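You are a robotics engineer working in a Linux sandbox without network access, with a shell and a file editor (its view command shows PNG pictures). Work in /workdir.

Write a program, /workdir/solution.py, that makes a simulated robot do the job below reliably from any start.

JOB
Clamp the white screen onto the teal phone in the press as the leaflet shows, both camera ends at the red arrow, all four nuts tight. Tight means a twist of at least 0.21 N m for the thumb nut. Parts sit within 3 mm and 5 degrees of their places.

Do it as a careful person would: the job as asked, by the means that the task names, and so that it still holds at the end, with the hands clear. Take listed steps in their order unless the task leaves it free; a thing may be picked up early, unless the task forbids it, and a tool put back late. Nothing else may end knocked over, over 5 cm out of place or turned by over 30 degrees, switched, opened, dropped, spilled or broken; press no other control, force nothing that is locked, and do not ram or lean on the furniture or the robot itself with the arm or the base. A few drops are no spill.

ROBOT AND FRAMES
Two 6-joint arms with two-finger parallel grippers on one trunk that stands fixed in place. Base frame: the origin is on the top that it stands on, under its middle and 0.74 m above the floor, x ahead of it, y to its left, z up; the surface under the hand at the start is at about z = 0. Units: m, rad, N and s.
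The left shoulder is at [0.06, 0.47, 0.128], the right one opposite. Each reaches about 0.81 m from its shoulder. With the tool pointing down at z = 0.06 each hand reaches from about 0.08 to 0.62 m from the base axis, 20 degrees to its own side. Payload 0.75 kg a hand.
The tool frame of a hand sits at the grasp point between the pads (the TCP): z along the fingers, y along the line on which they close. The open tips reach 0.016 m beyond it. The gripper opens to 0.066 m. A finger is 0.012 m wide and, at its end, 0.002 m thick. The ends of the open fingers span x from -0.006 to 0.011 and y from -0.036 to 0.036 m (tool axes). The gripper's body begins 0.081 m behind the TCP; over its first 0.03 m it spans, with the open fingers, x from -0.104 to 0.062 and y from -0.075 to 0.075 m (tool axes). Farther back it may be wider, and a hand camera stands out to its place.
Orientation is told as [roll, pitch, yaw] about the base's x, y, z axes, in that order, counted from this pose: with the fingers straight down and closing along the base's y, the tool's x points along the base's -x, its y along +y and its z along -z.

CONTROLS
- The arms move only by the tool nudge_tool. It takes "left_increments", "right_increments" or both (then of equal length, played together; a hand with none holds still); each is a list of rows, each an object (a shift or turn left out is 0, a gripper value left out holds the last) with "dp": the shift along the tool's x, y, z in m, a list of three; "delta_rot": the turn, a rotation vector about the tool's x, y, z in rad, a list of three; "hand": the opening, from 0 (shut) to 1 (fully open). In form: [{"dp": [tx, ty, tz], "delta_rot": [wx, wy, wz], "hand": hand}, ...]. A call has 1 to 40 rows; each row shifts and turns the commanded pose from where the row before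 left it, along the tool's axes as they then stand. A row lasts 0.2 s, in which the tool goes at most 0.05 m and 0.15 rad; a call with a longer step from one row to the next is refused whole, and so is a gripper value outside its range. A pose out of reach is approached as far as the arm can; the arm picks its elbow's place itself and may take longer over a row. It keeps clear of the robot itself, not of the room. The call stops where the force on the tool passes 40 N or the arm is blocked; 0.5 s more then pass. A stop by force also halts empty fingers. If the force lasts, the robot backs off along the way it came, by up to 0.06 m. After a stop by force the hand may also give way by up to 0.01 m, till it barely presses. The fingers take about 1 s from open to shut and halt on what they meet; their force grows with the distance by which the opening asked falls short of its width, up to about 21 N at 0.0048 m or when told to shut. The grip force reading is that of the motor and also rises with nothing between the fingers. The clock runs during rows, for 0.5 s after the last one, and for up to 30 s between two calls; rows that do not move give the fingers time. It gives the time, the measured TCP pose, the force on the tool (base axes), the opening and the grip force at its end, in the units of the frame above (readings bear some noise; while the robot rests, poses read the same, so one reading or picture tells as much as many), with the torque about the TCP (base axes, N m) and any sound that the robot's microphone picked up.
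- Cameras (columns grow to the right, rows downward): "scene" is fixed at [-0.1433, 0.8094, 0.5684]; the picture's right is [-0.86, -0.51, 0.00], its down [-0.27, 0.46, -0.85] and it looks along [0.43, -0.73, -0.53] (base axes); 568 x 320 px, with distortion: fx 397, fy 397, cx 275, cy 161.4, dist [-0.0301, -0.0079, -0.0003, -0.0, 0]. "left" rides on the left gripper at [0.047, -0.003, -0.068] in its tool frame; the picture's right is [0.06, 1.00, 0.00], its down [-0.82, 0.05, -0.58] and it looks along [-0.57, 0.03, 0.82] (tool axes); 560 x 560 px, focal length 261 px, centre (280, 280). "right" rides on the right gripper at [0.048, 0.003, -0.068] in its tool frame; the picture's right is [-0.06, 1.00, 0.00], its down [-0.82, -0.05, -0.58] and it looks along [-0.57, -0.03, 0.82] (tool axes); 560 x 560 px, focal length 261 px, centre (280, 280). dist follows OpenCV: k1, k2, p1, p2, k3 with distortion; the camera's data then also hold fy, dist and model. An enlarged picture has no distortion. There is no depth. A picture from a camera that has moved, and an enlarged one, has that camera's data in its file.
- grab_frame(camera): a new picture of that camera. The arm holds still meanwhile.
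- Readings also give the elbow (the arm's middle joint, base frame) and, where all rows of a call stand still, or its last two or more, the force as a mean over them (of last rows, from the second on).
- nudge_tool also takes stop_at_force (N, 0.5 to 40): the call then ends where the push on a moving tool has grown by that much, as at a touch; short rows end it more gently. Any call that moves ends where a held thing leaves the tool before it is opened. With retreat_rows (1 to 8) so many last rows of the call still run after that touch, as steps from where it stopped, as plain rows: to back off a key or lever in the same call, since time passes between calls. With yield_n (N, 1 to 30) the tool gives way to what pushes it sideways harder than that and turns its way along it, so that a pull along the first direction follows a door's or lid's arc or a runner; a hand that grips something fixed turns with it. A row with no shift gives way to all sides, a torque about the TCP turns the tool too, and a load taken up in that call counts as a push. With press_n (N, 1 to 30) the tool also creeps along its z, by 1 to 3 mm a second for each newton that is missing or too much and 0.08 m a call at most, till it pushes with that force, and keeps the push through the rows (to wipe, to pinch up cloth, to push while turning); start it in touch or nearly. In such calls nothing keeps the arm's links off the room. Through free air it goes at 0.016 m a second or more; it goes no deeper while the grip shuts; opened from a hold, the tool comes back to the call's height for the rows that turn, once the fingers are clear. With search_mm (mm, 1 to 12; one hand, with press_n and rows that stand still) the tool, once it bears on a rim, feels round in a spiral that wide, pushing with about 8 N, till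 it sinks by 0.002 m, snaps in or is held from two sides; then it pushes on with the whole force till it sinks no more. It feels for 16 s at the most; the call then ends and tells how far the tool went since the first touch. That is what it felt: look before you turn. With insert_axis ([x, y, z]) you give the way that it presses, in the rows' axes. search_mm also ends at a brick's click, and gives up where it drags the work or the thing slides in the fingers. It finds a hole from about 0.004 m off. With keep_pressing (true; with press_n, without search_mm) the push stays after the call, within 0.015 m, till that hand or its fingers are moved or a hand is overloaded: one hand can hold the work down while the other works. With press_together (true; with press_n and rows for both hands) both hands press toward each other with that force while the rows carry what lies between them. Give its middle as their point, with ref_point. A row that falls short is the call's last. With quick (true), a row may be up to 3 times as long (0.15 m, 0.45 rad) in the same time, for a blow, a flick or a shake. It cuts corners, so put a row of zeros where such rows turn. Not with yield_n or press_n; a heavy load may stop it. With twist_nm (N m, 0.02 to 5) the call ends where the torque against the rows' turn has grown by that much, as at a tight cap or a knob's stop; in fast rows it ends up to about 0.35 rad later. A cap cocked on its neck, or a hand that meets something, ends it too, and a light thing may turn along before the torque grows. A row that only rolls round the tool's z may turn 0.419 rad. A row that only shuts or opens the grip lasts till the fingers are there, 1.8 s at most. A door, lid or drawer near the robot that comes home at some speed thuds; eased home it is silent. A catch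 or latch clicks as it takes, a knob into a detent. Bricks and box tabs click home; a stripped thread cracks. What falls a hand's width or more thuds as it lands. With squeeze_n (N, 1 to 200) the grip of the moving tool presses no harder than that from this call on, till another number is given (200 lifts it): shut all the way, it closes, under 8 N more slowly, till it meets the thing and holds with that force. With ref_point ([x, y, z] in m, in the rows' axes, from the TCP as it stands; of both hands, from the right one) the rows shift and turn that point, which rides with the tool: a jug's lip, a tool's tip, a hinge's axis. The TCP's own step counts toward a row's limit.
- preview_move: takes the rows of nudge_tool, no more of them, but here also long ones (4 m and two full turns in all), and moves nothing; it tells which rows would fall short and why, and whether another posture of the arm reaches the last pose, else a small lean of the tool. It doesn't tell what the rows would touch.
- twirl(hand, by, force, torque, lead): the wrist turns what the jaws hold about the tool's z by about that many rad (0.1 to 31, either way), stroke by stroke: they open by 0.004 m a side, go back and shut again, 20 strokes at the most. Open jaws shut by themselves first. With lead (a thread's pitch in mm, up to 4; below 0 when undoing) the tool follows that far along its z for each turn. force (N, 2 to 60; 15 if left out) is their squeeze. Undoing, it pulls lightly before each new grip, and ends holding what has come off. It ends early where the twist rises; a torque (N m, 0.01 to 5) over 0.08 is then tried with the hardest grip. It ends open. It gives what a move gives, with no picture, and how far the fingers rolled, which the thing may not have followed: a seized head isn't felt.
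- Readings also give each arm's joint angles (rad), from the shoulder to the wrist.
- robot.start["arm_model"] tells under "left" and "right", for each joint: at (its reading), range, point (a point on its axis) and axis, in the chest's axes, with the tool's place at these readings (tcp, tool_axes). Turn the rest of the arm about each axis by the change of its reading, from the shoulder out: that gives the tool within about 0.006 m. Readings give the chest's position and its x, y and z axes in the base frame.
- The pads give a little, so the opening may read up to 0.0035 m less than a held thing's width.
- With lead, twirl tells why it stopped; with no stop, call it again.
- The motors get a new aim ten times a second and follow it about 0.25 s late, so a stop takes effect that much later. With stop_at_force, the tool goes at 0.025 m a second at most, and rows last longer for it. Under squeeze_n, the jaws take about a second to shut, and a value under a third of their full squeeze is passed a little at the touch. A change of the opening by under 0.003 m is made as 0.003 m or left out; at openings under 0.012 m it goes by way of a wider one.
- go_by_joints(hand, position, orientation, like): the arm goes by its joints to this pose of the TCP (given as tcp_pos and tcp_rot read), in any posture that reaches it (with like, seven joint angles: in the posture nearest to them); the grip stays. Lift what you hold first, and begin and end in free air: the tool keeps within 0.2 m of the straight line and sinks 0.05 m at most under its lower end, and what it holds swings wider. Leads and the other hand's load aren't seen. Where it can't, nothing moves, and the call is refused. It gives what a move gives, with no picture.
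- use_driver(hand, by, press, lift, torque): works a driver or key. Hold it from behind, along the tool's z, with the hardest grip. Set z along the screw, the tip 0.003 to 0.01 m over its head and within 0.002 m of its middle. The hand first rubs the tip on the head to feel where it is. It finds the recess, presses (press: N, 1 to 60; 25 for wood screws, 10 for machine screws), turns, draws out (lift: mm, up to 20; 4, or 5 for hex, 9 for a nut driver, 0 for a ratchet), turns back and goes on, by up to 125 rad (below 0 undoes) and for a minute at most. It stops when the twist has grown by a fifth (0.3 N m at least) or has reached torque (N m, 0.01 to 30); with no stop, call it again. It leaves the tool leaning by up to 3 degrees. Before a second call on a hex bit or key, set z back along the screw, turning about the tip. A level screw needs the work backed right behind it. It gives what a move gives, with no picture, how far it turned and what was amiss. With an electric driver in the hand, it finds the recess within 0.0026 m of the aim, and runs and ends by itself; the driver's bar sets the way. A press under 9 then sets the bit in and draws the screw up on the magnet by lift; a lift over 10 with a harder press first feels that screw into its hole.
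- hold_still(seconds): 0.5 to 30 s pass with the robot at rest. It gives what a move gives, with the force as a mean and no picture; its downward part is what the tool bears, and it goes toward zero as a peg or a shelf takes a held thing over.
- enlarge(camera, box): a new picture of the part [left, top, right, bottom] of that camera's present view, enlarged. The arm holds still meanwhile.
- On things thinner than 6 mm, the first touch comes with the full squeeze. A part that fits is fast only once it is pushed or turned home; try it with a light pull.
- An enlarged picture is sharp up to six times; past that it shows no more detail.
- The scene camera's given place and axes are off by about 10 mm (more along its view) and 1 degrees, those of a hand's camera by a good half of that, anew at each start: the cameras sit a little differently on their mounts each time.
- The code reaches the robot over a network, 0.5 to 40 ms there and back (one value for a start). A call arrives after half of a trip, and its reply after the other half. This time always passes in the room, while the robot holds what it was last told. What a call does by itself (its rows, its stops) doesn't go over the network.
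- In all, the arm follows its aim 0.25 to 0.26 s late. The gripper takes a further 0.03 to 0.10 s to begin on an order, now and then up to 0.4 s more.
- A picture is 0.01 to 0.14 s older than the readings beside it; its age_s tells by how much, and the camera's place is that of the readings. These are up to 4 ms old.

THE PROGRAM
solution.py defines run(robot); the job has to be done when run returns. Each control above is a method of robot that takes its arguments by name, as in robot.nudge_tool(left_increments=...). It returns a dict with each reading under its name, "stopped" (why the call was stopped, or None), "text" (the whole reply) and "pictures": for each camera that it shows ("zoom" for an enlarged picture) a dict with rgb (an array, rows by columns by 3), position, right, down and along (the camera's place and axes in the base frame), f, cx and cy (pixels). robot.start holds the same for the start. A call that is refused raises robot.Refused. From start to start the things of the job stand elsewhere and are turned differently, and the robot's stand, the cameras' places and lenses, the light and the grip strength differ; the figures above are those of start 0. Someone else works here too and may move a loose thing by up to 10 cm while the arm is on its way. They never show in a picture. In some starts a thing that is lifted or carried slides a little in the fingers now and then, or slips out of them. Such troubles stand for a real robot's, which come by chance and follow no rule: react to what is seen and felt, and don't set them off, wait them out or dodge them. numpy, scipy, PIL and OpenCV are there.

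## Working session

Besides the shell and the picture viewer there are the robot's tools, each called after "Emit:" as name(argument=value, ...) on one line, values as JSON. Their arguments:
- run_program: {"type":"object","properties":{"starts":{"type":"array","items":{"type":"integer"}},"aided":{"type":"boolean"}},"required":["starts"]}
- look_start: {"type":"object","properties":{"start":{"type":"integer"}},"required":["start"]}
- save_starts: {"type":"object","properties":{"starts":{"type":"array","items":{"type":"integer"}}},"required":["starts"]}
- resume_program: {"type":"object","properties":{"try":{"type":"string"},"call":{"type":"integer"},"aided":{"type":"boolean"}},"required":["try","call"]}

Start 0 reads:
time: 0.0
left_tcp_pos: [0.3313, 0.1261, 0.2149]
left_tcp_rot: [0.009, 0.007, 0.0]
left_wrist_force: [-0.2, 0.9, 0.2]
left_ft_torque: [0.05, 0.02, 0.01]
left_finger_gap: 0.066
left_gripper_force: 0.1
left_joint angles: [0.902, 0.283, 0.0, 1.239, 0.0, 1.632, 0.902]
left_elbow: [0.1469, 0.3601, 0.4001]
right_tcp_pos: [0.328, -0.1339, 0.2519]
right_tcp_rot: [-0.007, 0.009, 0.002]
right_wrist_force: [0.2, 0.8, 0.1]
right_ft_torque: [-0.04, 0.06, -0.01]
right_finger_gap: 0.066
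right_gripper_force: 0.1
right_joint angles: [0.897, 0.267, 0.0, 1.138, 0.003, 1.749, 0.894]
right_elbow: [0.1449, -0.363, 0.4022]
chest position: [-0.0001, 0.0001, 0.128]
chest axes: [[1.0, 0.0, 0.0], [0.0, 1.0, 0.0], [0.0, 0.0, 1.0]]
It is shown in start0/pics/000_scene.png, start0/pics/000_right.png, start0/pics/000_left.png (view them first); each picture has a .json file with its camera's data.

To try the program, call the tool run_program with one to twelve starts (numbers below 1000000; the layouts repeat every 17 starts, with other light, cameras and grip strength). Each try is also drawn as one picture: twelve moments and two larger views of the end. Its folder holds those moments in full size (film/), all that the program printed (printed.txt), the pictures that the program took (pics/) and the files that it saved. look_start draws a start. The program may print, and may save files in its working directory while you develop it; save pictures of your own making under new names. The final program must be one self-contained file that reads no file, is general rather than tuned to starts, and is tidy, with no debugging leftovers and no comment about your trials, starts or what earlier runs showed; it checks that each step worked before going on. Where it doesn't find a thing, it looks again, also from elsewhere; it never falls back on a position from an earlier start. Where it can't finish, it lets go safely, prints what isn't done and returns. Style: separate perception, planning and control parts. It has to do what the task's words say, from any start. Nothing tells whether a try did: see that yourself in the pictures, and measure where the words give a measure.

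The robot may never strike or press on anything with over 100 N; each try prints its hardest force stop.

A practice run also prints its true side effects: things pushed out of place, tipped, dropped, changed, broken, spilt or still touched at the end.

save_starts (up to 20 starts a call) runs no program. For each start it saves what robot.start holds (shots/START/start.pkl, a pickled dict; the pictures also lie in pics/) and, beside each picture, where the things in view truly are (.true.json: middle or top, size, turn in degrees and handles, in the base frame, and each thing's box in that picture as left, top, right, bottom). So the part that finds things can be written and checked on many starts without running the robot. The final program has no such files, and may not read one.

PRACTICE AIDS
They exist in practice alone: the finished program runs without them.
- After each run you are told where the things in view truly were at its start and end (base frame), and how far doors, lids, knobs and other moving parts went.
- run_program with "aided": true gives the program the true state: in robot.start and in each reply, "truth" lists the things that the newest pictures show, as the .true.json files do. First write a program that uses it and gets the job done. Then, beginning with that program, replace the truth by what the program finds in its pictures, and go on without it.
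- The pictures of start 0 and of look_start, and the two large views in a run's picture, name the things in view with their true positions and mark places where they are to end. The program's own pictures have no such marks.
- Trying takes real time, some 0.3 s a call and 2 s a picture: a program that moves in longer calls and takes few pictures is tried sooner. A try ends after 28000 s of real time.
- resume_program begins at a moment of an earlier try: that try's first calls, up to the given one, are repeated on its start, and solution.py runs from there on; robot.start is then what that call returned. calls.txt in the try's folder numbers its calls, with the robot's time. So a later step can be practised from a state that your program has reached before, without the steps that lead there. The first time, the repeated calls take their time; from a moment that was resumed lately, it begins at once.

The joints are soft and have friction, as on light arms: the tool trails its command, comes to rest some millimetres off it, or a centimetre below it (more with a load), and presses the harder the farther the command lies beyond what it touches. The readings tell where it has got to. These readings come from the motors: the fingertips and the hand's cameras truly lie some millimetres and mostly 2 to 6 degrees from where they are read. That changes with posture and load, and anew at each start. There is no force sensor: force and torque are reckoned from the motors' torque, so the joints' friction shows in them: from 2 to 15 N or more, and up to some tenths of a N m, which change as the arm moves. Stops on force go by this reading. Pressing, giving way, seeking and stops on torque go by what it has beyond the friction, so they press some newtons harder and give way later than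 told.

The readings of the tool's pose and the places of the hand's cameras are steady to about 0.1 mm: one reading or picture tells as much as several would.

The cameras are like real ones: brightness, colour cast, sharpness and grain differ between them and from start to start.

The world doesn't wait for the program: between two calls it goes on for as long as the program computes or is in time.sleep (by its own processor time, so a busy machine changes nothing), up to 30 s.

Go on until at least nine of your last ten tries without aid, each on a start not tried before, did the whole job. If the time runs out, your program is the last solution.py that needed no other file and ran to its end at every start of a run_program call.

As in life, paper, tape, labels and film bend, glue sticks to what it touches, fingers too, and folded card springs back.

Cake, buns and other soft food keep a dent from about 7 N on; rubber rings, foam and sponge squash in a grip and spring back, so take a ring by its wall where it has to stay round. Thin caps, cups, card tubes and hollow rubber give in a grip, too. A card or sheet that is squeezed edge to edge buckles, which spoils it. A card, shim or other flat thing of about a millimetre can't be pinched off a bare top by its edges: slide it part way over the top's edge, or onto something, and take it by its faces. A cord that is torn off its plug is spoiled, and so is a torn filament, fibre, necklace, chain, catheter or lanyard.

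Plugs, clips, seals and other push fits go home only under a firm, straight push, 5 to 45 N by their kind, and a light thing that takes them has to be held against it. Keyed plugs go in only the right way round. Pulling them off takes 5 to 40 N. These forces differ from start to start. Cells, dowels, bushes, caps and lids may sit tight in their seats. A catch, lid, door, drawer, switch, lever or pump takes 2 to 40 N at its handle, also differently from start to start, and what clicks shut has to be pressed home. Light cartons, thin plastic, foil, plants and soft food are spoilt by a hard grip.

```bash
cd /workdir; ls -laR . | head -60; cat start0/pics/*.json; nproc; free -g
```

```text
.:
total 16
drwxr-xr-x  4 agent agent 4096 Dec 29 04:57 .
drwxr-xr-x 22 root  root  4096 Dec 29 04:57 ..
drwxr-xr-x  2 agent agent 4096 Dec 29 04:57 pics
drwxr-xr-x  3 agent agent 4096 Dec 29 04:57 start0

./pics:
total 8
drwxr-xr-x 2 agent agent 4096 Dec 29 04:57 .
drwxr-xr-x 4 agent agent 4096 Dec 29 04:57 ..

./start0:
total 12
drwxr-xr-x 3 agent agent 4096 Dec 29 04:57 .
drwxr-xr-x 4 agent agent 4096 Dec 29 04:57 ..
drwxr-xr-x 2 agent agent 4096 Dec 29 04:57 pics

./start0/pics:
total 1076
drwxr-xr-x 2 agent agent   4096 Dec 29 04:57 .
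drwxr-xr-x 3 agent agent   4096 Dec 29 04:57 ..
-rw-r--r-- 1 agent agent    196 Jan  1  1970 000_left.json
-rw-r--r-- 1 agent agent 398934 Jan  1  1970 000_left.png
-rw-r--r-- 1 agent agent    201 Jan  1  1970 000_right.json
-rw-r--r-- 1 agent agent 394663 Jan  1  1970 000_right.png
-rw-r--r-- 1 agent agent    277 Jan  1  1970 000_scene.json
-rw-r--r-- 1 agent agent 281498 Jan  1  1970 000_scene.png
{"position": [0.2841, 0.1234, 0.283], "right": [-0.0584, 0.9983, 0.0092], "down": [0.8198, 0.0426, 0.5711], "along": [0.5697, 0.041, -0.8208], "f": 260.6, "cx": 280.0, "cy": 280.0, "age_s": 0.065}{"position": [0.2808, -0.1303, 0.3197], "right": [0.0588, 0.9982, -0.0079], "down": [0.8211, -0.0439, 0.5692], "along": [0.5678, -0.0398, -0.8222], "f": 260.6, "cx": 280.0, "cy": 280.0, "age_s": 0.063}{"position": [-0.1433, 0.8094, 0.5684], "right": [-0.8575, -0.5144, 0.0], "down": [-0.2746, 0.4577, -0.8456], "along": [0.435, -0.7252, -0.5337], "f": 397.0, "cx": 275.0, "cy": 161.4, "fy": 397.0, "dist": [-0.0301, -0.0079, -0.0003, -0.0, 0], "model": "radial", "age_s": 0.063}2
               total        used        free      shared  buff/cache   available
Mem:               3           0           3           0           0           3
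Swap:              0           0           0
```

View /workdir/start0/pics/000_scene.png

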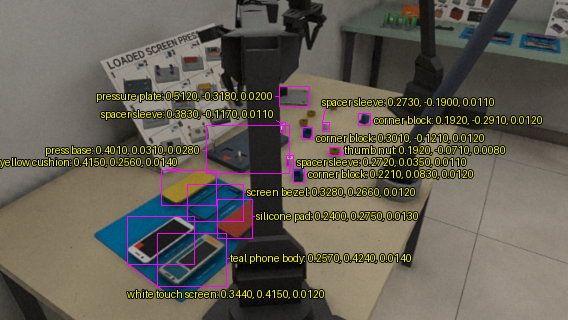

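View /workdir/start0/pics/000_right.png

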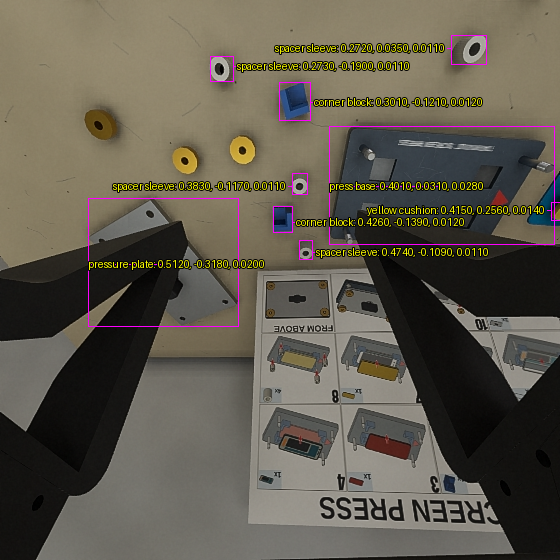

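View /workdir/start0/pics/000_left.png

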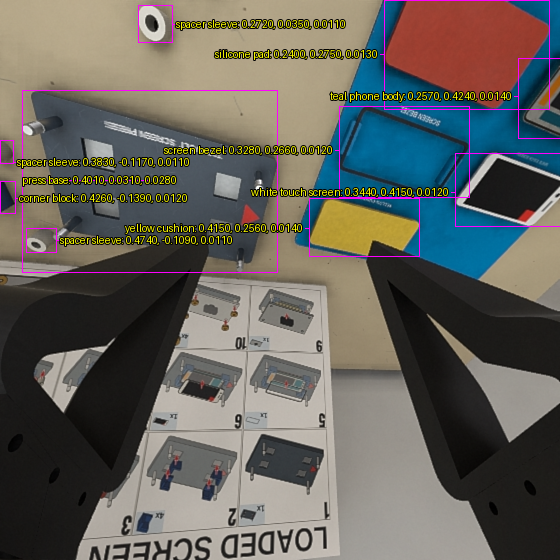

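Emit:
save_starts(starts=[0,1,2,3,4,5,6,7,8,9,10,11,12,13,14,15,16])

```text
shots/0: start.pkl, pics/000_scene.true.json, pics/000_right.true.json, pics/000_left.true.json
shots/1: start.pkl, pics/000_scene.true.json, pics/000_right.true.json, pics/000_left.true.json
shots/2: start.pkl, pics/000_scene.true.json, pics/000_right.true.json, pics/000_left.true.json
shots/3: start.pkl, pics/000_scene.true.json, pics/000_right.true.json, pics/000_left.true.json
shots/4: start.pkl, pics/000_scene.true.json, pics/000_right.true.json, pics/000_left.true.json
shots/5: start.pkl, pics/000_scene.true.json, pics/000_right.true.json, pics/000_left.true.json
shots/6: start.pkl, pics/000_scene.true.json, pics/000_right.true.json, pics/000_left.true.json
shots/7: start.pkl, pics/000_scene.true.json, pics/000_right.true.json, pics/000_left.true.json
shots/8: start.pkl, pics/000_scene.true.json, pics/000_right.true.json, pics/000_left.true.json
shots/9: start.pkl, pics/000_scene.true.json, pics/000_right.true.json, pics/000_left.true.json
shots/10: start.pkl, pics/000_scene.true.json, pics/000_right.true.json, pics/000_left.true.json
shots/11: start.pkl, pics/000_scene.true.json, pics/000_right.true.json, pics/000_left.true.json
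shots/12: start.pkl, pics/000_scene.true.json, pics/000_right.true.json, pics/000_left.true.json
shots/13: start.pkl, pics/000_scene.true.json, pics/000_right.true.json, pics/000_left.true.json
shots/14: start.pkl, pics/000_scene.true.json, pics/000_right.true.json, pics/000_left.true.json
shots/15: start.pkl, pics/000_scene.true.json, pics/000_right.true.json, pics/000_left.true.json
shots/16: start.pkl, pics/000_scene.true.json, pics/000_right.true.json, pics/000_left.true.json
```

Emit:
look_start(start=1)

```text
time: 0.0
left_tcp_pos: [0.3534, 0.0295, 0.2141]
left_tcp_rot: [0.012, 0.009, -0.002]
left_wrist_force: [1.7, -2.7, 1.0]
left_ft_torque: [0.07, 0.03, -0.01]
left_finger_gap: 0.066
left_gripper_force: 0.0
left_joint angles: [0.983, 0.805, 0.0, 0.351, 0.002, 2.0, 0.981]
left_elbow: [0.203, 0.2561, 0.293]
right_tcp_pos: [0.3232, -0.2659, 0.2816]
right_tcp_rot: [-0.007, 0.007, 0.002]
right_wrist_force: [0.0, 0.3, 0.5]
right_ft_torque: [-0.03, 0.02, -0.03]
right_finger_gap: 0.066
right_gripper_force: 0.1
right_joint angles: [0.66, -0.066, 0.0, 1.471, 0.0, 1.749, 0.658]
right_elbow: [0.0909, -0.4458, 0.4309]
chest position: [0.0001, -0.0001, 0.128]
chest axes: [[1.0, 0.0, 0.0], [0.0, 1.0, 0.0], [0.0, 0.0, 1.0]]
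pictures: runs/002_start1/pics/000_scene.png, runs/002_start1/pics/000_right.png, runs/002_start1/pics/000_left.png
```

```bash
cd /workdir; ls -R shots/0; for c in scene right left; do cat shots/0/pics/000_$c.true.json; echo; done; python3 -c "
import pickle
d=pickle.load(open('shots/0/start.pkl','rb'))
for k,v in d.items():
    if k!='pictures': print(k,v)
for k,v in d['pictures'].items(): print(k,{a:(b if a!='rgb' else b.shape) for a,b in v.items()})
"; python3 -V; pip list 2>/dev/null
```

```text
shots/0:
pics
start.pkl

shots/0/pics:
000_left.json
000_left.png
000_left.true.json
000_right.json
000_right.png
000_right.true.json
000_scene.json
000_scene.png
000_scene.true.json
{"time_s": 0.0, "things": [{"name": "press base", "centre": [0.401, 0.031, 0.028], "size": [0.204, 0.128, 0.056], "yaw": -96.0, "tilt": 0, "foot_top_z": [0.0, 0.056], "box": [206, 125, 289, 173]}, {"name": "silicone pad", "centre": [0.24, 0.275, 0.013], "size": [0.124, 0.058, 0.004], "yaw": -96.0, "tilt": 0, "foot_top_z": [0.011, 0.015], "box": [217, 199, 252, 238]}, {"name": "teal phone body", "centre": [0.257, 0.424, 0.014], "size": [0.124, 0.058, 0.006], "yaw": -96.0, "tilt": 0, "foot_top_z": [0.011, 0.018], "box": [157, 233, 226, 286]}, {"name": "screen bezel", "centre": [0.328, 0.266, 0.012], "size": [0.124, 0.058, 0.002], "yaw": -96.0, "tilt": 0, "foot_top_z": [0.011, 0.013], "box": [187, 184, 243, 221]}, {"name": "white touch screen", "centre": [0.344, 0.415, 0.012], "size": [0.124, 0.058, 0.003], "yaw": -96.0, "tilt": 0, "foot_top_z": [0.011, 0.014], "box": [127, 216, 194, 264]}, {"name": "yellow cushion", "centre": [0.415, 0.256, 0.014], "size": [0.124, 0.058, 0.006], "yaw": -96.0, "tilt": 0, "foot_top_z": [0.011, 0.017], "box": [161, 170, 216, 205]}, {"name": "corner block", "centre":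 [0.221, 0.083, 0.012], "size": [0.024, 0.024, 0.024], "yaw": -145.0, "tilt": 0, "foot_top_z": [0.0, 0.024], "box": [293, 168, 304, 182]}, {"name": "spacer sleeve", "centre": [0.272, 0.035, 0.011], "size": [0.018, 0.018, 0.021], "yaw": -32.0, "tilt": 0, "foot_top_z": [0.0, 0.021], "box": [286, 155, 293, 166]}, {"name": "corner block", "centre": [0.426, -0.139, 0.012], "size": [0.024, 0.024, 0.024], "yaw": 0.0, "tilt": 0, "foot_top_z": [0.0, 0.024]}, {"name": "spacer sleeve", "centre": [0.383, -0.117, 0.011], "size": [0.018, 0.018, 0.021], "yaw": 126.0, "tilt": 0, "foot_top_z": [0.0, 0.021], "box": [280, 122, 285, 132]}, {"name": "corner block", "centre": [0.192, -0.291, 0.012], "size": [0.024, 0.024, 0.024], "yaw": 167.0, "tilt": 0, "foot_top_z": [0.0, 0.024], "box": [358, 113, 370, 125]}, {"name": "spacer sleeve", "centre": [0.474, -0.109, 0.011], "size": [0.018, 0.018, 0.021], "yaw": 94.0, "tilt": 0, "foot_top_z": [0.0, 0.021]}, {"name": "corner block", "centre": [0.301, -0.121, 0.012], "size": [0.024, 0.024, 0.024], "yaw": -76.0, "tilt": 0, "foot_top_z": [0.0, 0.024], "box": [302, 127, 312, 139]}, {"name": "spacer sleeve", "centre": [0.273, -0.19, 0.011], "size": [0.018, 0.018, 0.021], "yaw": -159.0, "tilt": 0, "foot_top_z": [0.0, 0.021], "box": [322, 122, 329, 131]}, {"name": "pressure plate", "centre": [0.512, -0.318, 0.02], "size": [0.2, 0.12, 0.04], "yaw": 25.0, "tilt": 0, "foot_top_z": [0.0, 0.04], "box": [279, 86, 309, 106]}, {"name": "thumb nut", "centre": [0.192, -0.071, 0.008], "size": [0.028, 0.028, 0.015], "yaw": 17.0, "tilt": 0, "foot_top_z": [0.0, 0.015], "box": [329, 147, 340, 155]}]}
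{"time_s": 0.0, "things": [{"name": "press base", "centre": [0.401, 0.031, 0.028], "size": [0.204, 0.128, 0.056], "yaw": -96.0, "tilt": 0, "foot_top_z": [0.0, 0.056], "box": [329, 126, 554, 244]}, {"name": "silicone pad", "centre": [0.24, 0.275, 0.013], "size": [0.124, 0.058, 0.004], "yaw": -96.0, "tilt": 0, "foot_top_z": [0.011, 0.015]}, {"name": "teal phone body", "centre": [0.257, 0.424, 0.014], "size": [0.124, 0.058, 0.006], "yaw": -96.0, "tilt": 0, "foot_top_z": [0.011, 0.018]}, {"name": "screen bezel", "centre": [0.328, 0.266, 0.012], "size": [0.124, 0.058, 0.002], "yaw": -96.0, "tilt": 0, "foot_top_z": [0.011, 0.013]}, {"name": "white touch screen", "centre": [0.344, 0.415, 0.012], "size": [0.124, 0.058, 0.003], "yaw": -96.0, "tilt": 0, "foot_top_z": [0.011, 0.014]}, {"name": "yellow cushion", "centre": [0.415, 0.256, 0.014], "size": [0.124, 0.058, 0.006], "yaw": -96.0, "tilt": 0, "foot_top_z": [0.011, 0.017], "box": [551, 202, 560, 220]}, {"name": "corner block", "centre": [0.221, 0.083, 0.012], "size": [0.024, 0.024, 0.024], "yaw": -145.0, "tilt": 0, "foot_top_z": [0.0, 0.024]}, {"name": "spacer sleeve", "centre": [0.272, 0.035, 0.011], "size": [0.018, 0.018, 0.021], "yaw": -32.0, "tilt": 0, "foot_top_z": [0.0, 0.021], "box": [451, 35, 486, 64]}, {"name": "corner block", "centre": [0.426, -0.139, 0.012], "size": [0.024, 0.024, 0.024], "yaw": 0.0, "tilt": 0, "foot_top_z": [0.0, 0.024], "box": [273, 206, 292, 232]}, {"name": "spacer sleeve", "centre": [0.383, -0.117, 0.011], "size": [0.018, 0.018, 0.021], "yaw": 126.0, "tilt": 0, "foot_top_z": [0.0, 0.021], "box": [292, 173, 307, 194]}, {"name": "corner block", "centre": [0.192, -0.291, 0.012], "size": [0.024, 0.024, 0.024], "yaw": 167.0, "tilt": 0, "foot_top_z": [0.0, 0.024]}, {"name": "spacer sleeve", "centre":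 [0.474, -0.109, 0.011], "size": [0.018, 0.018, 0.021], "yaw": 94.0, "tilt": 0, "foot_top_z": [0.0, 0.021], "box": [299, 240, 312, 259]}, {"name": "corner block", "centre": [0.301, -0.121, 0.012], "size": [0.024, 0.024, 0.024], "yaw": -76.0, "tilt": 0, "foot_top_z": [0.0, 0.024], "box": [279, 82, 310, 120]}, {"name": "spacer sleeve", "centre": [0.273, -0.19, 0.011], "size": [0.018, 0.018, 0.021], "yaw": -159.0, "tilt": 0, "foot_top_z": [0.0, 0.021], "box": [210, 56, 233, 81]}, {"name": "pressure plate", "centre": [0.512, -0.318, 0.02], "size": [0.2, 0.12, 0.04], "yaw": 25.0, "tilt": 0, "foot_top_z": [0.0, 0.04], "box": [88, 198, 238, 326]}, {"name": "thumb nut", "centre": [0.192, -0.071, 0.008], "size": [0.028, 0.028, 0.015], "yaw": 17.0, "tilt": 0, "foot_top_z": [0.0, 0.015]}]}
{"time_s": 0.0, "things": [{"name": "press base", "centre": [0.401, 0.031, 0.028], "size": [0.204, 0.128, 0.056], "yaw": -96.0, "tilt": 0, "foot_top_z": [0.0, 0.056], "box": [22, 90, 277, 272]}, {"name": "silicone pad", "centre": [0.24, 0.275, 0.013], "size": [0.124, 0.058, 0.004], "yaw": -96.0, "tilt": 0, "foot_top_z": [0.011, 0.015], "box": [384, 0, 549, 109]}, {"name": "teal phone body", "centre": [0.257, 0.424, 0.014], "size": [0.124, 0.058, 0.006], "yaw": -96.0, "tilt": 0, "foot_top_z": [0.011, 0.018], "box": [518, 58, 560, 138]}, {"name": "screen bezel", "centre": [0.328, 0.266, 0.012], "size": [0.124, 0.058, 0.002], "yaw": -96.0, "tilt": 0, "foot_top_z": [0.011, 0.013], "box": [339, 106, 469, 197]}, {"name": "white touch screen", "centre": [0.344, 0.415, 0.012], "size": [0.124, 0.058, 0.003], "yaw": -96.0, "tilt": 0, "foot_top_z": [0.011, 0.014], "box": [455, 153, 560, 226]}, {"name": "yellow cushion", "centre": [0.415, 0.256, 0.014], "size": [0.124, 0.058, 0.006], "yaw": -96.0, "tilt": 0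, "foot_top_z": [0.011, 0.017], "box": [309, 198, 419, 256]}, {"name": "corner block", "centre": [0.221, 0.083, 0.012], "size": [0.024, 0.024, 0.024], "yaw": -145.0, "tilt": 0, "foot_top_z": [0.0, 0.024]}, {"name": "spacer sleeve", "centre": [0.272, 0.035, 0.011], "size": [0.018, 0.018, 0.021], "yaw": -32.0, "tilt": 0, "foot_top_z": [0.0, 0.021], "box": [138, 5, 172, 42]}, {"name": "corner block", "centre": [0.426, -0.139, 0.012], "size": [0.024, 0.024, 0.024], "yaw": 0.0, "tilt": 0, "foot_top_z": [0.0, 0.024], "box": [0, 181, 15, 213]}, {"name": "spacer sleeve", "centre": [0.383, -0.117, 0.011], "size": [0.018, 0.018, 0.021], "yaw": 126.0, "tilt": 0, "foot_top_z": [0.0, 0.021], "box": [0, 140, 13, 163]}, {"name": "corner block", "centre": [0.192, -0.291, 0.012], "size": [0.024, 0.024, 0.024], "yaw": 167.0, "tilt": 0, "foot_top_z": [0.0, 0.024]}, {"name": "spacer sleeve", "centre": [0.474, -0.109, 0.011], "size": [0.018, 0.018, 0.021], "yaw": 94.0, "tilt": 0, "foot_top_z": [0.0, 0.021], "box": [26, 228, 56, 252]}, {"name": "corner block", "centre": [0.301, -0.121, 0.012], "size": [0.024, 0.024, 0.024], "yaw": -76.0, "tilt": 0, "foot_top_z": [0.0, 0.024]}, {"name": "spacer sleeve", "centre": [0.273, -0.19, 0.011], "size": [0.018, 0.018, 0.021], "yaw": -159.0, "tilt": 0, "foot_top_z": [0.0, 0.021]}, {"name": "pressure plate", "centre": [0.512, -0.318, 0.02], "size": [0.2, 0.12, 0.04], "yaw": 25.0, "tilt": 0, "foot_top_z": [0.0, 0.04]}, {"name": "thumb nut", "centre": [0.192, -0.071, 0.008], "size": [0.028, 0.028, 0.015], "yaw": 17.0, "tilt": 0, "foot_top_z": [0.0, 0.015]}]}
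stopped None
text time: 0.0
left_tcp_pos: [0.3313, 0.1261, 0.2149]
left_tcp_rot: [0.009, 0.007, 0.0]
left_wrist_force: [-0.2, 0.9, 0.2]
left_ft_torque: [0.05, 0.02, 0.01]
left_finger_gap: 0.066
left_gripper_force: 0.1
left_joint angles: [0.902, 0.283, 0.0, 1.239, 0.0, 1.632, 0.902]
left_elbow: [0.1469, 0.3601, 0.4001]
right_tcp_pos: [0.328, -0.1339, 0.2519]
right_tcp_rot: [-0.007, 0.009, 0.002]
right_wrist_force: [0.2, 0.8, 0.1]
right_ft_torque: [-0.04, 0.06, -0.01]
right_finger_gap: 0.066
right_gripper_force: 0.1
right_joint angles: [0.897, 0.267, 0.0, 1.138, 0.003, 1.749, 0.894]
right_elbow: [0.1449, -0.363, 0.4022]
chest position: [-0.0001, 0.0001, 0.128]
chest axes: [[1.0, 0.0, 0.0], [0.0, 1.0, 0.0], [0.0, 0.0, 1.0]]
time 0.0
left_tcp_pos [0.3313, 0.1261, 0.2149]
left_tcp_rot [0.009, 0.007, 0.0]
left_wrist_force [-0.2, 0.9, 0.2]
left_ft_torque [0.05, 0.02, 0.01]
left_finger_gap 0.066
left_gripper_force 0.1
left_joint angles [0.902, 0.283, 0.0, 1.239, 0.0, 1.632, 0.902]
left_elbow [0.1469, 0.3601, 0.4001]
right_tcp_pos [0.328, -0.1339, 0.2519]
right_tcp_rot [-0.007, 0.009, 0.002]
right_wrist_force [0.2, 0.8, 0.1]
right_ft_torque [-0.04, 0.06, -0.01]
right_finger_gap 0.066
right_gripper_force 0.1
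right_joint angles [0.897, 0.267, 0.0, 1.138, 0.003, 1.749, 0.894]
right_elbow [0.1449, -0.363, 0.4022]
chest position [-0.0001, 0.0001, 0.128]
chest axes [[1.0, 0.0, 0.0], [0.0, 1.0, 0.0], [0.0, 0.0, 1.0]]
arm_model {'left': {'at': [0.90303, 0.28187, 0.0, 1.23936, 0.00035, 1.63206, 0.90251], 'range': [[-3.05433, 3.05433], [-1.81514, 1.22173], [0.0, 0.0], [0.03491, 3.10669], [-3.05433, 3.05433], [-1.8326, 2.19911], [-3.05433, 3.05433]], 'point': [[0.06, 0.47, -0.048], [0.06, 0.47, 0.0], [0.06, 0.47, 0.0], [0.1471, 0.3596, 0.2716], [0.2708, 0.2027, 0.2816], [0.3326, 0.1243, 0.2865], [0.3319, 0.1252, 0.1818]], 'axis': [[0.0, 0.0, -1.0], [0.7852, 0.6193, 0.0], [0.0, 0.0, 0.0], [0.7852, 0.6193, 0.0], [-0.6185, 0.7842, -0.0496], [0.7852, 0.6193, -0.0004], [0.0075, -0.0089, 0.9999]], 'slides': [False, False, False, False, False, False, False], 'tcp': [0.3312, 0.1261, 0.0868], 'tool_axes': [[-1.0, -0.0002, 0.0067], [-0.0002, 1.0, 0.0089], [-0.0067, 0.0089, -0.9999]]}, 'right': {'at': [0.89675, 0.26669, 0.0, 1.13726, 0.00262, 1.74969, 0.89378], 'range': [[-3.05433, 3.05433], [-1.81514, 1.22173], [0.0, 0.0], [0.03491, 3.10669], [-3.05433, 3.05433], [-1.8326, 2.19911], [-3.05433, 3.05433]], 'point': [[0.06, -0.47, -0.048], [0.06, -0.47, 0.0], [0.06, -0.47, 0.0], [0.1452, -0.3634, 0.2737], [0.2683, -0.2093, 0.307], [0.3299, -0.1322, 0.3236], [0.3289, -0.133, 0.2189]], 'axis': [[0.0, 0.0, 1.0], [-0.7812, 0.6242, 0.0], [0.0, 0.0, 0.0], [-0.7812, 0.6242, 0.0], [0.6155, 0.7704, 0.1662], [-0.7815, 0.6239, 0.0027], [-0.0095, -0.0077, -0.9999]], 'slides': [False, False, False, False, False, False, False], 'tcp': [0.328, -0.1338, 0.1239], 'tool_axes': [[-1.0, -0.0025, 0.0087], [-0.0025, 1.0, -0.0076], [-0.0087, -0.0077, -0.9999]]}}
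scene {'position': array([-0.1433,  0.8094,  0.5684]), 'right': array([-0.8575, -0.5144,  0.    ]), 'down': array([-0.2746,  0.4577, -0.8456]), 'along': array([ 0.435 , -0.7252, -0.5337]), 'f': 397.0, 'cx': 275.0, 'cy': 161.4, 'fy': 397.0, 'dist': array([-0.0301, -0.0079, -0.0003, -0.    ,  0.    ]), 'model': 'radial', 'age_s': 0.063, 'rgb': (320, 568, 3)}
right {'position': array([ 0.2808, -0.1303,  0.3197]), 'right': array([ 0.0588,  0.9982, -0.0079]), 'down': array([ 0.8211, -0.0439,  0.5692]), 'along': array([ 0.5678, -0.0398, -0.8222]), 'f': 260.6, 'cx': 280.0, 'cy': 280.0, 'age_s': 0.063, 'rgb': (560, 560, 3)}
left {'position': array([0.2841, 0.1234, 0.283 ]), 'right': array([-0.0584,  0.9983,  0.0092]), 'down': array([0.8198, 0.0426, 0.5711]), 'along': array([ 0.5697,  0.041 , -0.8208]), 'f': 260.6, 'cx': 280.0, 'cy': 280.0, 'age_s': 0.065, 'rgb': (560, 560, 3)}
Python 3.13.15
```

View /workdir/runs/002_start1/pics/000_scene.png

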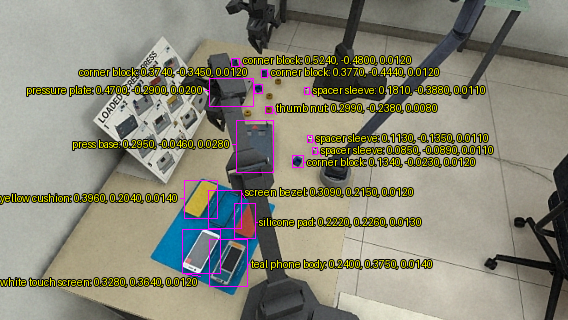

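```bash
cd /workdir; mkdir -p tmp; cat > tmp/mont.py <<'E'
import pickle,numpy as np,cv2
from PIL import Image
ims=[];L=[];R=[]
for s in range(17):
    d=pickle.load(open(f'shots/{s}/start.pkl','rb'))
    p=d['pictures']
    im=p['scene']['rgb'].copy(); print(s,im.shape,p['scene']['position'],p['scene']['f'],p['left']['f'],p['left']['rgb'].shape,d['left_tcp_pos'],d['right_tcp_pos'])
    cv2.putText(im,str(s),(5,20),0,0.7,(255,0,0),2)
    ims.append(cv2.resize(im,(568,320)))
ims.append(ims[0]*0)
for k in range(2):
    Image.fromarray(np.vstack([np.hstack(ims[9*k+3*i:9*k+3*i+3]) for i in range(3)])).save(f'tmp/scene{k}.png')
E
python3 tmp/mont.py; python3 - <<'E'
import json
for s in range(17):
    t=json.load(open(f'/workdir/shots/{s}/pics/000_scene.true.json'))
    print(s)
    for th in t['things']: print('   ',th['name'],th['centre'],th['yaw'], th['size'] if s==0 else '', [k for k in th if k not in('name','centre','size','yaw','tilt','foot_top_z','box')] or '') if s in (1,2,3) else None
    print('  ',[(th['name'][:8],th['centre'][:2],th['yaw']) for th in t['things'] if th['name'] in('press base','pressure plate','teal phone body','white touch screen')])
E
```

```text
0 (320, 568, 3) [-0.1433  0.8094  0.5684] 397.0 260.6 (560, 560, 3) [0.3313, 0.1261, 0.2149] [0.328, -0.1339, 0.2519]
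1 (320, 568, 3) [0.0386 0.6569 0.9309] 330.5 260.6 (560, 560, 3) [0.3534, 0.0295, 0.2141] [0.3232, -0.2659, 0.2816]
2 (320, 568, 3) [-0.0484  0.1177  1.0634] 411.1 260.6 (560, 560, 3) [0.3351, 0.1153, 0.215] [0.3725, -0.189, 0.2153]
3 (320, 568, 3) [ 0.0553 -0.1173  1.1741] 378.5 260.6 (560, 560, 3) [0.3465, 0.0768, 0.2378] [0.3394, -0.3158, 0.3052]
4 (320, 568, 3) [-0.1045  0.7165  1.1701] 427.5 260.6 (560, 560, 3) [0.3504, 0.0525, 0.2131] [0.3766, -0.2366, 0.2166]
5 (320, 568, 3) [-0.1764  0.4402  0.971 ] 427.5 260.6 (560, 560, 3) [0.3437, 0.087, 0.2156] [0.3193, -0.1542, 0.2165]
6 (320, 568, 3) [-0.1326  0.5616  0.8262] 389.7 260.6 (560, 560, 3) [0.2898, 0.0108, 0.2138] [0.2826, -0.2133, 0.3133]
7 (320, 568, 3) [ 0.0259 -0.6987  0.8385] 377.4 260.6 (560, 560, 3) [0.3412, 0.0958, 0.2431] [0.3221, -0.1457, 0.216]
8 (320, 568, 3) [-0.0054  0.1266  1.1016] 424.2 260.6 (560, 560, 3) [0.397, 0.3256, 0.2442] [0.2822, -0.0672, 0.2595]
9 (320, 568, 3) [-0.2423  0.6795  1.1035] 427.5 260.6 (560, 560, 3) [0.3491, 0.061, 0.215] [0.3361, -0.2491, 0.2716]
10 (320, 568, 3) [-0.2095 -0.8831  0.9608] 427.5 260.6 (560, 560, 3) [0.2755, 0.3153, 0.3387] [0.2896, -0.013, 0.2146]
11 (320, 568, 3) [-0.2861  0.5077  0.8088] 411.1 260.6 (560, 560, 3) [0.3278, 0.1343, 0.2562] [0.3317, -0.1244, 0.2453]
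12 (320, 568, 3) [-0.3669 -0.5301  0.7971] 407.1 260.6 (560, 560, 3) [0.3213, 0.1506, 0.2429] [0.3047, -0.1808, 0.2925]
13 (320, 568, 3) [-0.0611  0.0189  1.0581] 427.5 260.6 (560, 560, 3) [0.3106, 0.1705, 0.2363] [0.3767, -0.1823, 0.2165]
14 (320, 568, 3) [-0.0783 -0.167   1.049 ] 400.8 260.6 (560, 560, 3) [0.2901, 0.0114, 0.2145] [0.331, -0.3472, 0.3266]
15 (320, 568, 3) [-0.0279  0.0291  1.1728] 427.5 260.6 (560, 560, 3) [0.3144, 0.1637, 0.2507] [0.3728, -0.191, 0.2161]
16 (320, 568, 3) [-0.0968  0.1807  1.116 ] 418.7 260.6 (560, 560, 3) [0.3296, 0.1298, 0.2158] [0.3253, -0.1381, 0.2164]
0
   [('press ba', [0.401, 0.031], -96.0), ('teal pho', [0.257, 0.424], -96.0), ('white to', [0.344, 0.415], -96.0), ('pressure', [0.512, -0.318], 25.0)]
1
    press base [0.295, -0.046, 0.028] 107.0  
    silicone pad [0.222, 0.226, 0.013] -97.0  
    teal phone body [0.24, 0.375, 0.014] -97.0  
    screen bezel [0.309, 0.215, 0.012] -97.0  
    white touch screen [0.328, 0.364, 0.012] -97.0  
    yellow cushion [0.396, 0.204, 0.014] -97.0  
    corner block [0.524, -0.48, 0.012] -55.0  
    spacer sleeve [0.181, -0.388, 0.011] 82.0  
    corner block [0.134, -0.023, 0.012] -109.0  
    spacer sleeve [0.434, -0.097, 0.011] -72.0  
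    corner block [0.374, -0.345, 0.012] -140.0  
    spacer sleeve [0.113, -0.135, 0.011] 120.0  
    corner block [0.377, -0.444, 0.012] -166.0  
    spacer sleeve [0.085, -0.089, 0.011] -34.0  
    pressure plate [0.47, -0.29, 0.02] -90.0  
    thumb nut [0.299, -0.238, 0.008] -53.0  
   [('press ba', [0.295, -0.046], 107.0), ('teal pho', [0.24, 0.375], -97.0), ('white to', [0.328, 0.364], -97.0), ('pressure', [0.47, -0.29], -90.0)]
2
    press base [0.365, -0.02, 0.028] -90.0  
    silicone pad [0.211, 0.207, 0.013] -93.0  
    teal phone body [0.218, 0.357, 0.014] -93.0  
    screen bezel [0.299, 0.203, 0.012] -93.0  
    white touch screen [0.306, 0.353, 0.012] -93.0  
    yellow cushion [0.387, 0.199, 0.014] -93.0  
    corner block [0.477, -0.011, 0.012] -9.0  
    spacer sleeve [0.131, -0.359, 0.011] 26.0  
    corner block [0.232, -0.017, 0.012] -152.0  
    spacer sleeve [0.242, 0.057, 0.011] 7.0  
    corner block [0.165, -0.067, 0.012] -104.0  
    spacer sleeve [0.265, -0.396, 0.011] 160.0  
    corner block [0.196, -0.197, 0.012] 12.0  
    spacer sleeve [0.393, -0.452, 0.011] -56.0  
    pressure plate [0.454, -0.275, 0.02] -87.0  
    thumb nut [0.24, -0.07, 0.008] -76.0  
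   [('press ba', [0.365, -0.02], -90.0), ('teal pho', [0.218, 0.357], -93.0), ('white to', [0.306, 0.353], -93.0), ('pressure', [0.454, -0.275], -87.0)]
3
    press base [0.302, -0.053, 0.028] 134.0  
    silicone pad [0.252, 0.213, 0.013] -100.0  
    teal phone body [0.277, 0.361, 0.014] -100.0  
    screen bezel [0.339, 0.199, 0.012] -100.0  
    white touch screen [0.364, 0.347, 0.012] -100.0  
    yellow cushion [0.426, 0.184, 0.014] -100.0  
    corner block [0.1, -0.259, 0.012] -119.0  
    spacer sleeve [0.385, -0.303, 0.011] -112.0  
    corner block [0.426, -0.311, 0.012] 1.0  
    spacer sleeve [0.3, -0.281, 0.011] 57.0  
    corner block [0.41, -0.368, 0.012] -120.0  
    spacer sleeve [0.482, 0.057, 0.011] -82.0  
    corner block [0.249, -0.325, 0.012] -172.0  
    spacer sleeve [0.042, -0.219, 0.011] -114.0  
    pressure plate [0.566, -0.398, 0.02] 125.0  
    thumb nut [0.33, -0.205, 0.008] 7.0  
   [('press ba', [0.302, -0.053], 134.0), ('teal pho', [0.277, 0.361], -100.0), ('white to', [0.364, 0.347], -100.0), ('pressure', [0.566, -0.398], 125.0)]
4
   [('press ba', [0.392, -0.068], -90.0), ('teal pho', [0.199, 0.329], -72.0), ('white to', [0.282, 0.357], -72.0), ('pressure', [0.47, -0.29], -90.0)]
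5
   [('press ba', [0.256, -0.012], -165.0), ('teal pho', [0.271, 0.329], -84.0), ('white to', [0.359, 0.338], -84.0), ('pressure', [0.512, -0.38], -3.0)]
6
   [('press ba', [0.365, -0.03], -90.0), ('teal pho', [0.217, 0.347], -79.0), ('white to', [0.303, 0.363], -79.0), ('pressure', [0.589, -0.363], 163.0)]
7
   [('press ba', [0.3, -0.032], -5.0), ('teal pho', [0.23, 0.338], -86.0), ('white to', [0.318, 0.344], -86.0), ('pressure', [0.527, -0.294], -173.0)]
8
   [('press ba', [0.339, 0.08], -96.0), ('teal pho', [0.26, 0.441], -83.0), ('white to', [0.347, 0.451], -83.0), ('pressure', [0.461, -0.181], -87.0)]
9
   [('press ba', [0.236, -0.051], -83.0), ('teal pho', [0.196, 0.312], -67.0), ('white to', [0.277, 0.346], -67.0), ('pressure', [0.47, -0.29], -90.0)]
10
   [('press ba', [0.364, 0.068], -110.0), ('teal pho', [0.222, 0.481], -97.0), ('white to', [0.309, 0.47], -97.0), ('pressure', [0.445, -0.25], -180.0)]
11
   [('press ba', [0.361, -0.032], 90.0), ('teal pho', [0.248, 0.395], -110.0), ('white to', [0.331, 0.364], -110.0), ('pressure', [0.47, -0.29], -90.0)]
12
   [('press ba', [0.382, 0.061], -72.0), ('teal pho', [0.285, 0.421], -88.0), ('white to', [0.373, 0.425], -88.0), ('pressure', [0.461, -0.223], -94.0)]
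13
   [('press ba', [0.443, -0.035], 95.0), ('teal pho', [0.222, 0.342], -87.0), ('white to', [0.31, 0.346], -87.0), ('pressure', [0.448, -0.282], -92.0)]
14
   [('press ba', [0.355, -0.071], 91.0), ('teal pho', [0.164, 0.286], -92.0), ('white to', [0.252, 0.283], -92.0), ('pressure', [0.47, -0.29], -90.0)]
15
   [('press ba', [0.321, 0.048], 80.0), ('teal pho', [0.24, 0.423], -93.0), ('white to', [0.328, 0.418], -93.0), ('pressure', [0.452, -0.282], 60.0)]
16
   [('press ba', [0.398, 0.0], -2.0), ('teal pho', [0.273, 0.494], -98.0), ('white to', [0.36, 0.481], -98.0), ('pressure', [0.441, -0.25], -87.0)]
```

View /workdir/tmp/scene0.png

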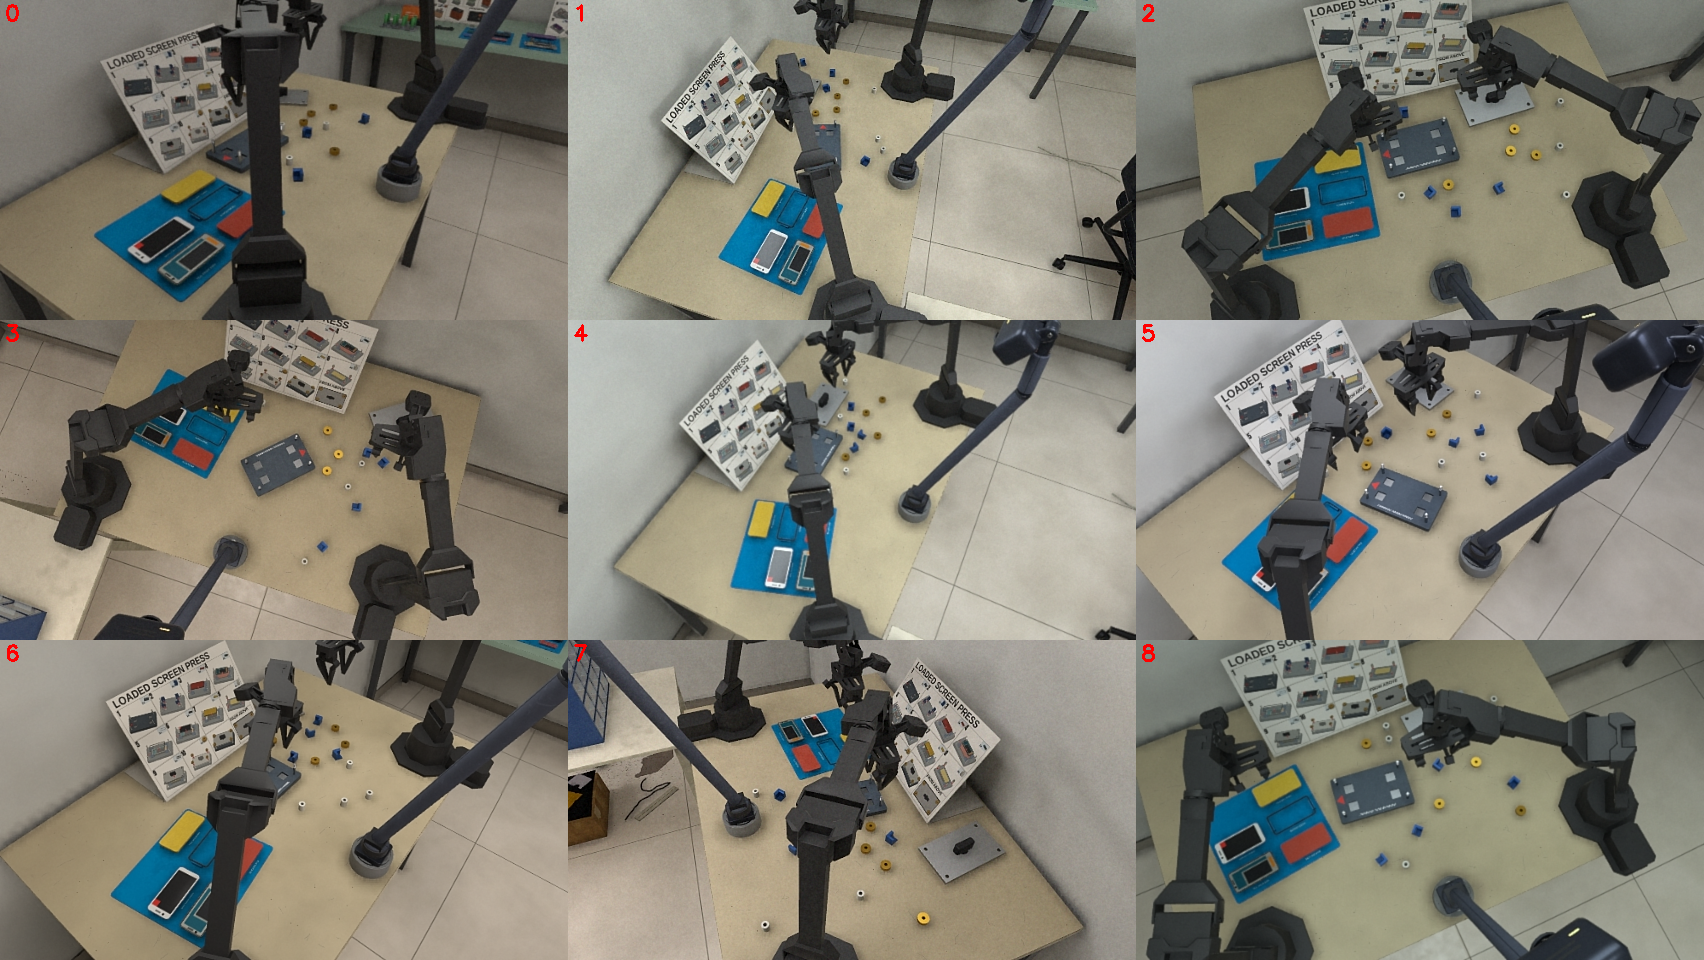

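View /workdir/tmp/scene1.png

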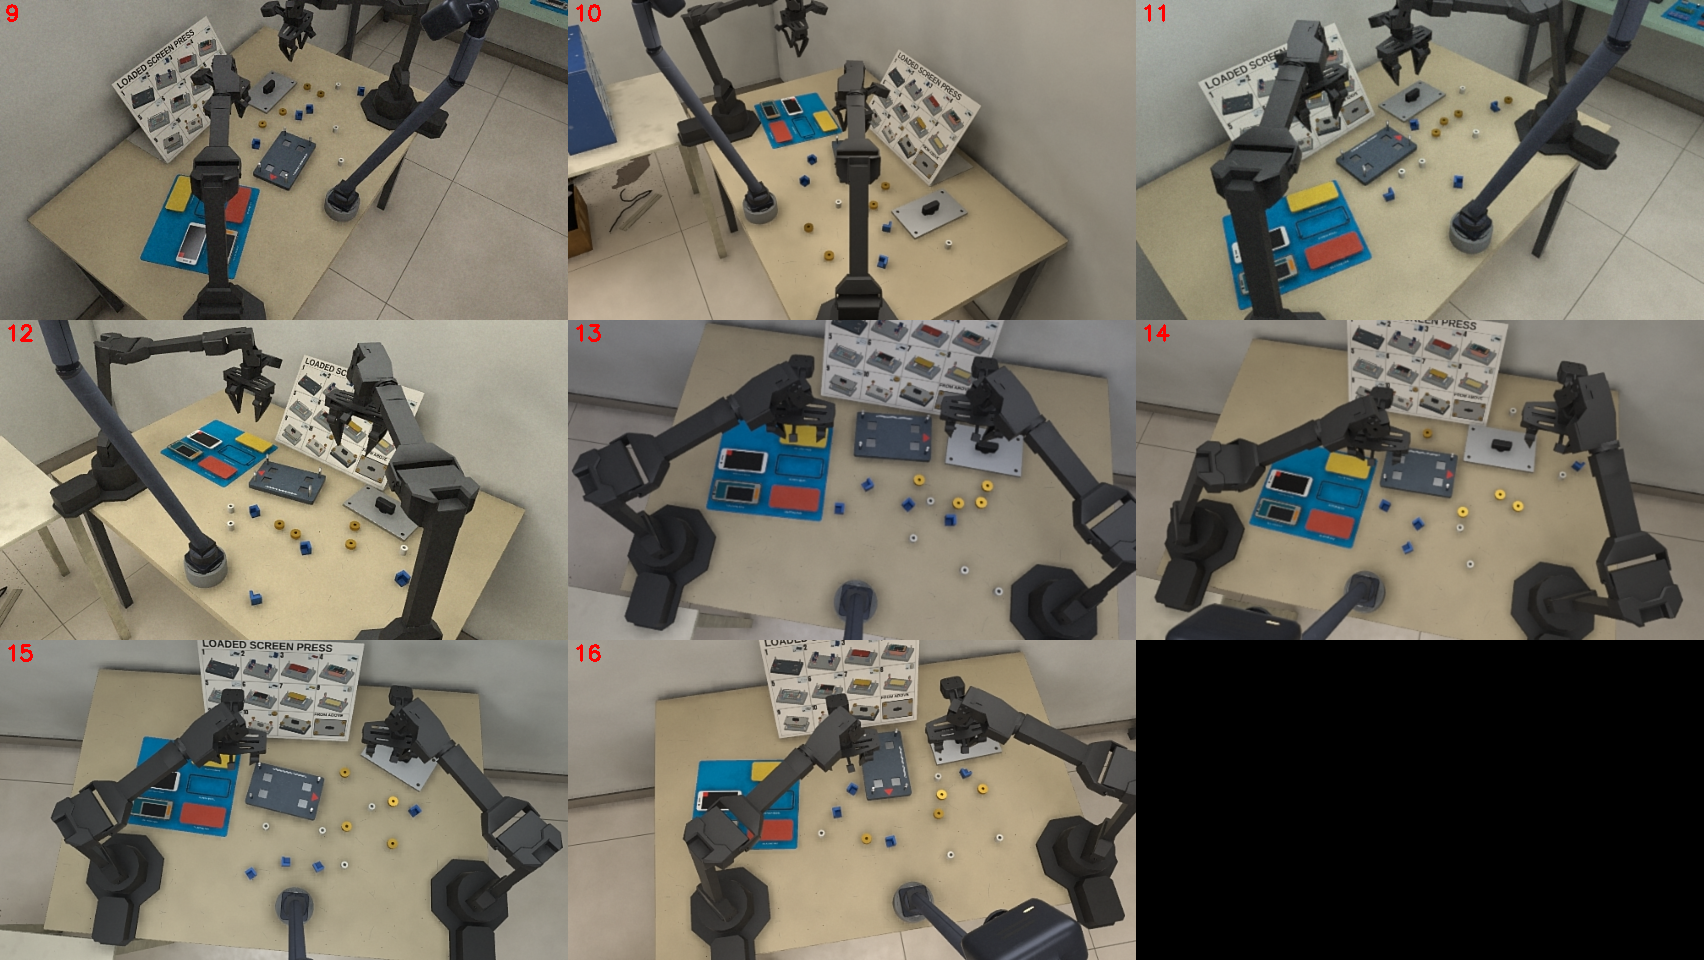

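```bash
cd /workdir; cat > solution.py <<'E'
import numpy as np, pickle
from PIL import Image
def run(robot):
    r=robot.start
    print(r.get('truth'))
    n=0
    def z(cam,box):
        nonlocal n
        r=robot.enlarge(camera=cam,box=box)
        p=r['pictures']['zoom']; print(n,{k:(v if k!='rgb' else v.shape) for k,v in p.items()})
        Image.fromarray(p['rgb'][::-1,::-1]).save(f'z{n}.png'); n+=1
        return r
    # back the left hand off, tilt it up to the leaflet
    r=robot.nudge_tool(left_increments=[{'dp':[0.01,0.02,0]}]*8, right_increments=[{'dp':[0.005,0.015,-0.006]}]*8)
    print(r['text'], list(r.keys()), list(r['pictures'].keys()))
    r=robot.nudge_tool(right_increments=[{'delta_rot':[0,-0.1,0]}]*8)
    print(r['text'])
    r=robot.grab_frame(camera='right')
    print(r['text'])
    for y in (0,140):
        for x in (100,280):
            z('right',[x,y,x+180,y+180])
E
```

```text
(no output)
```

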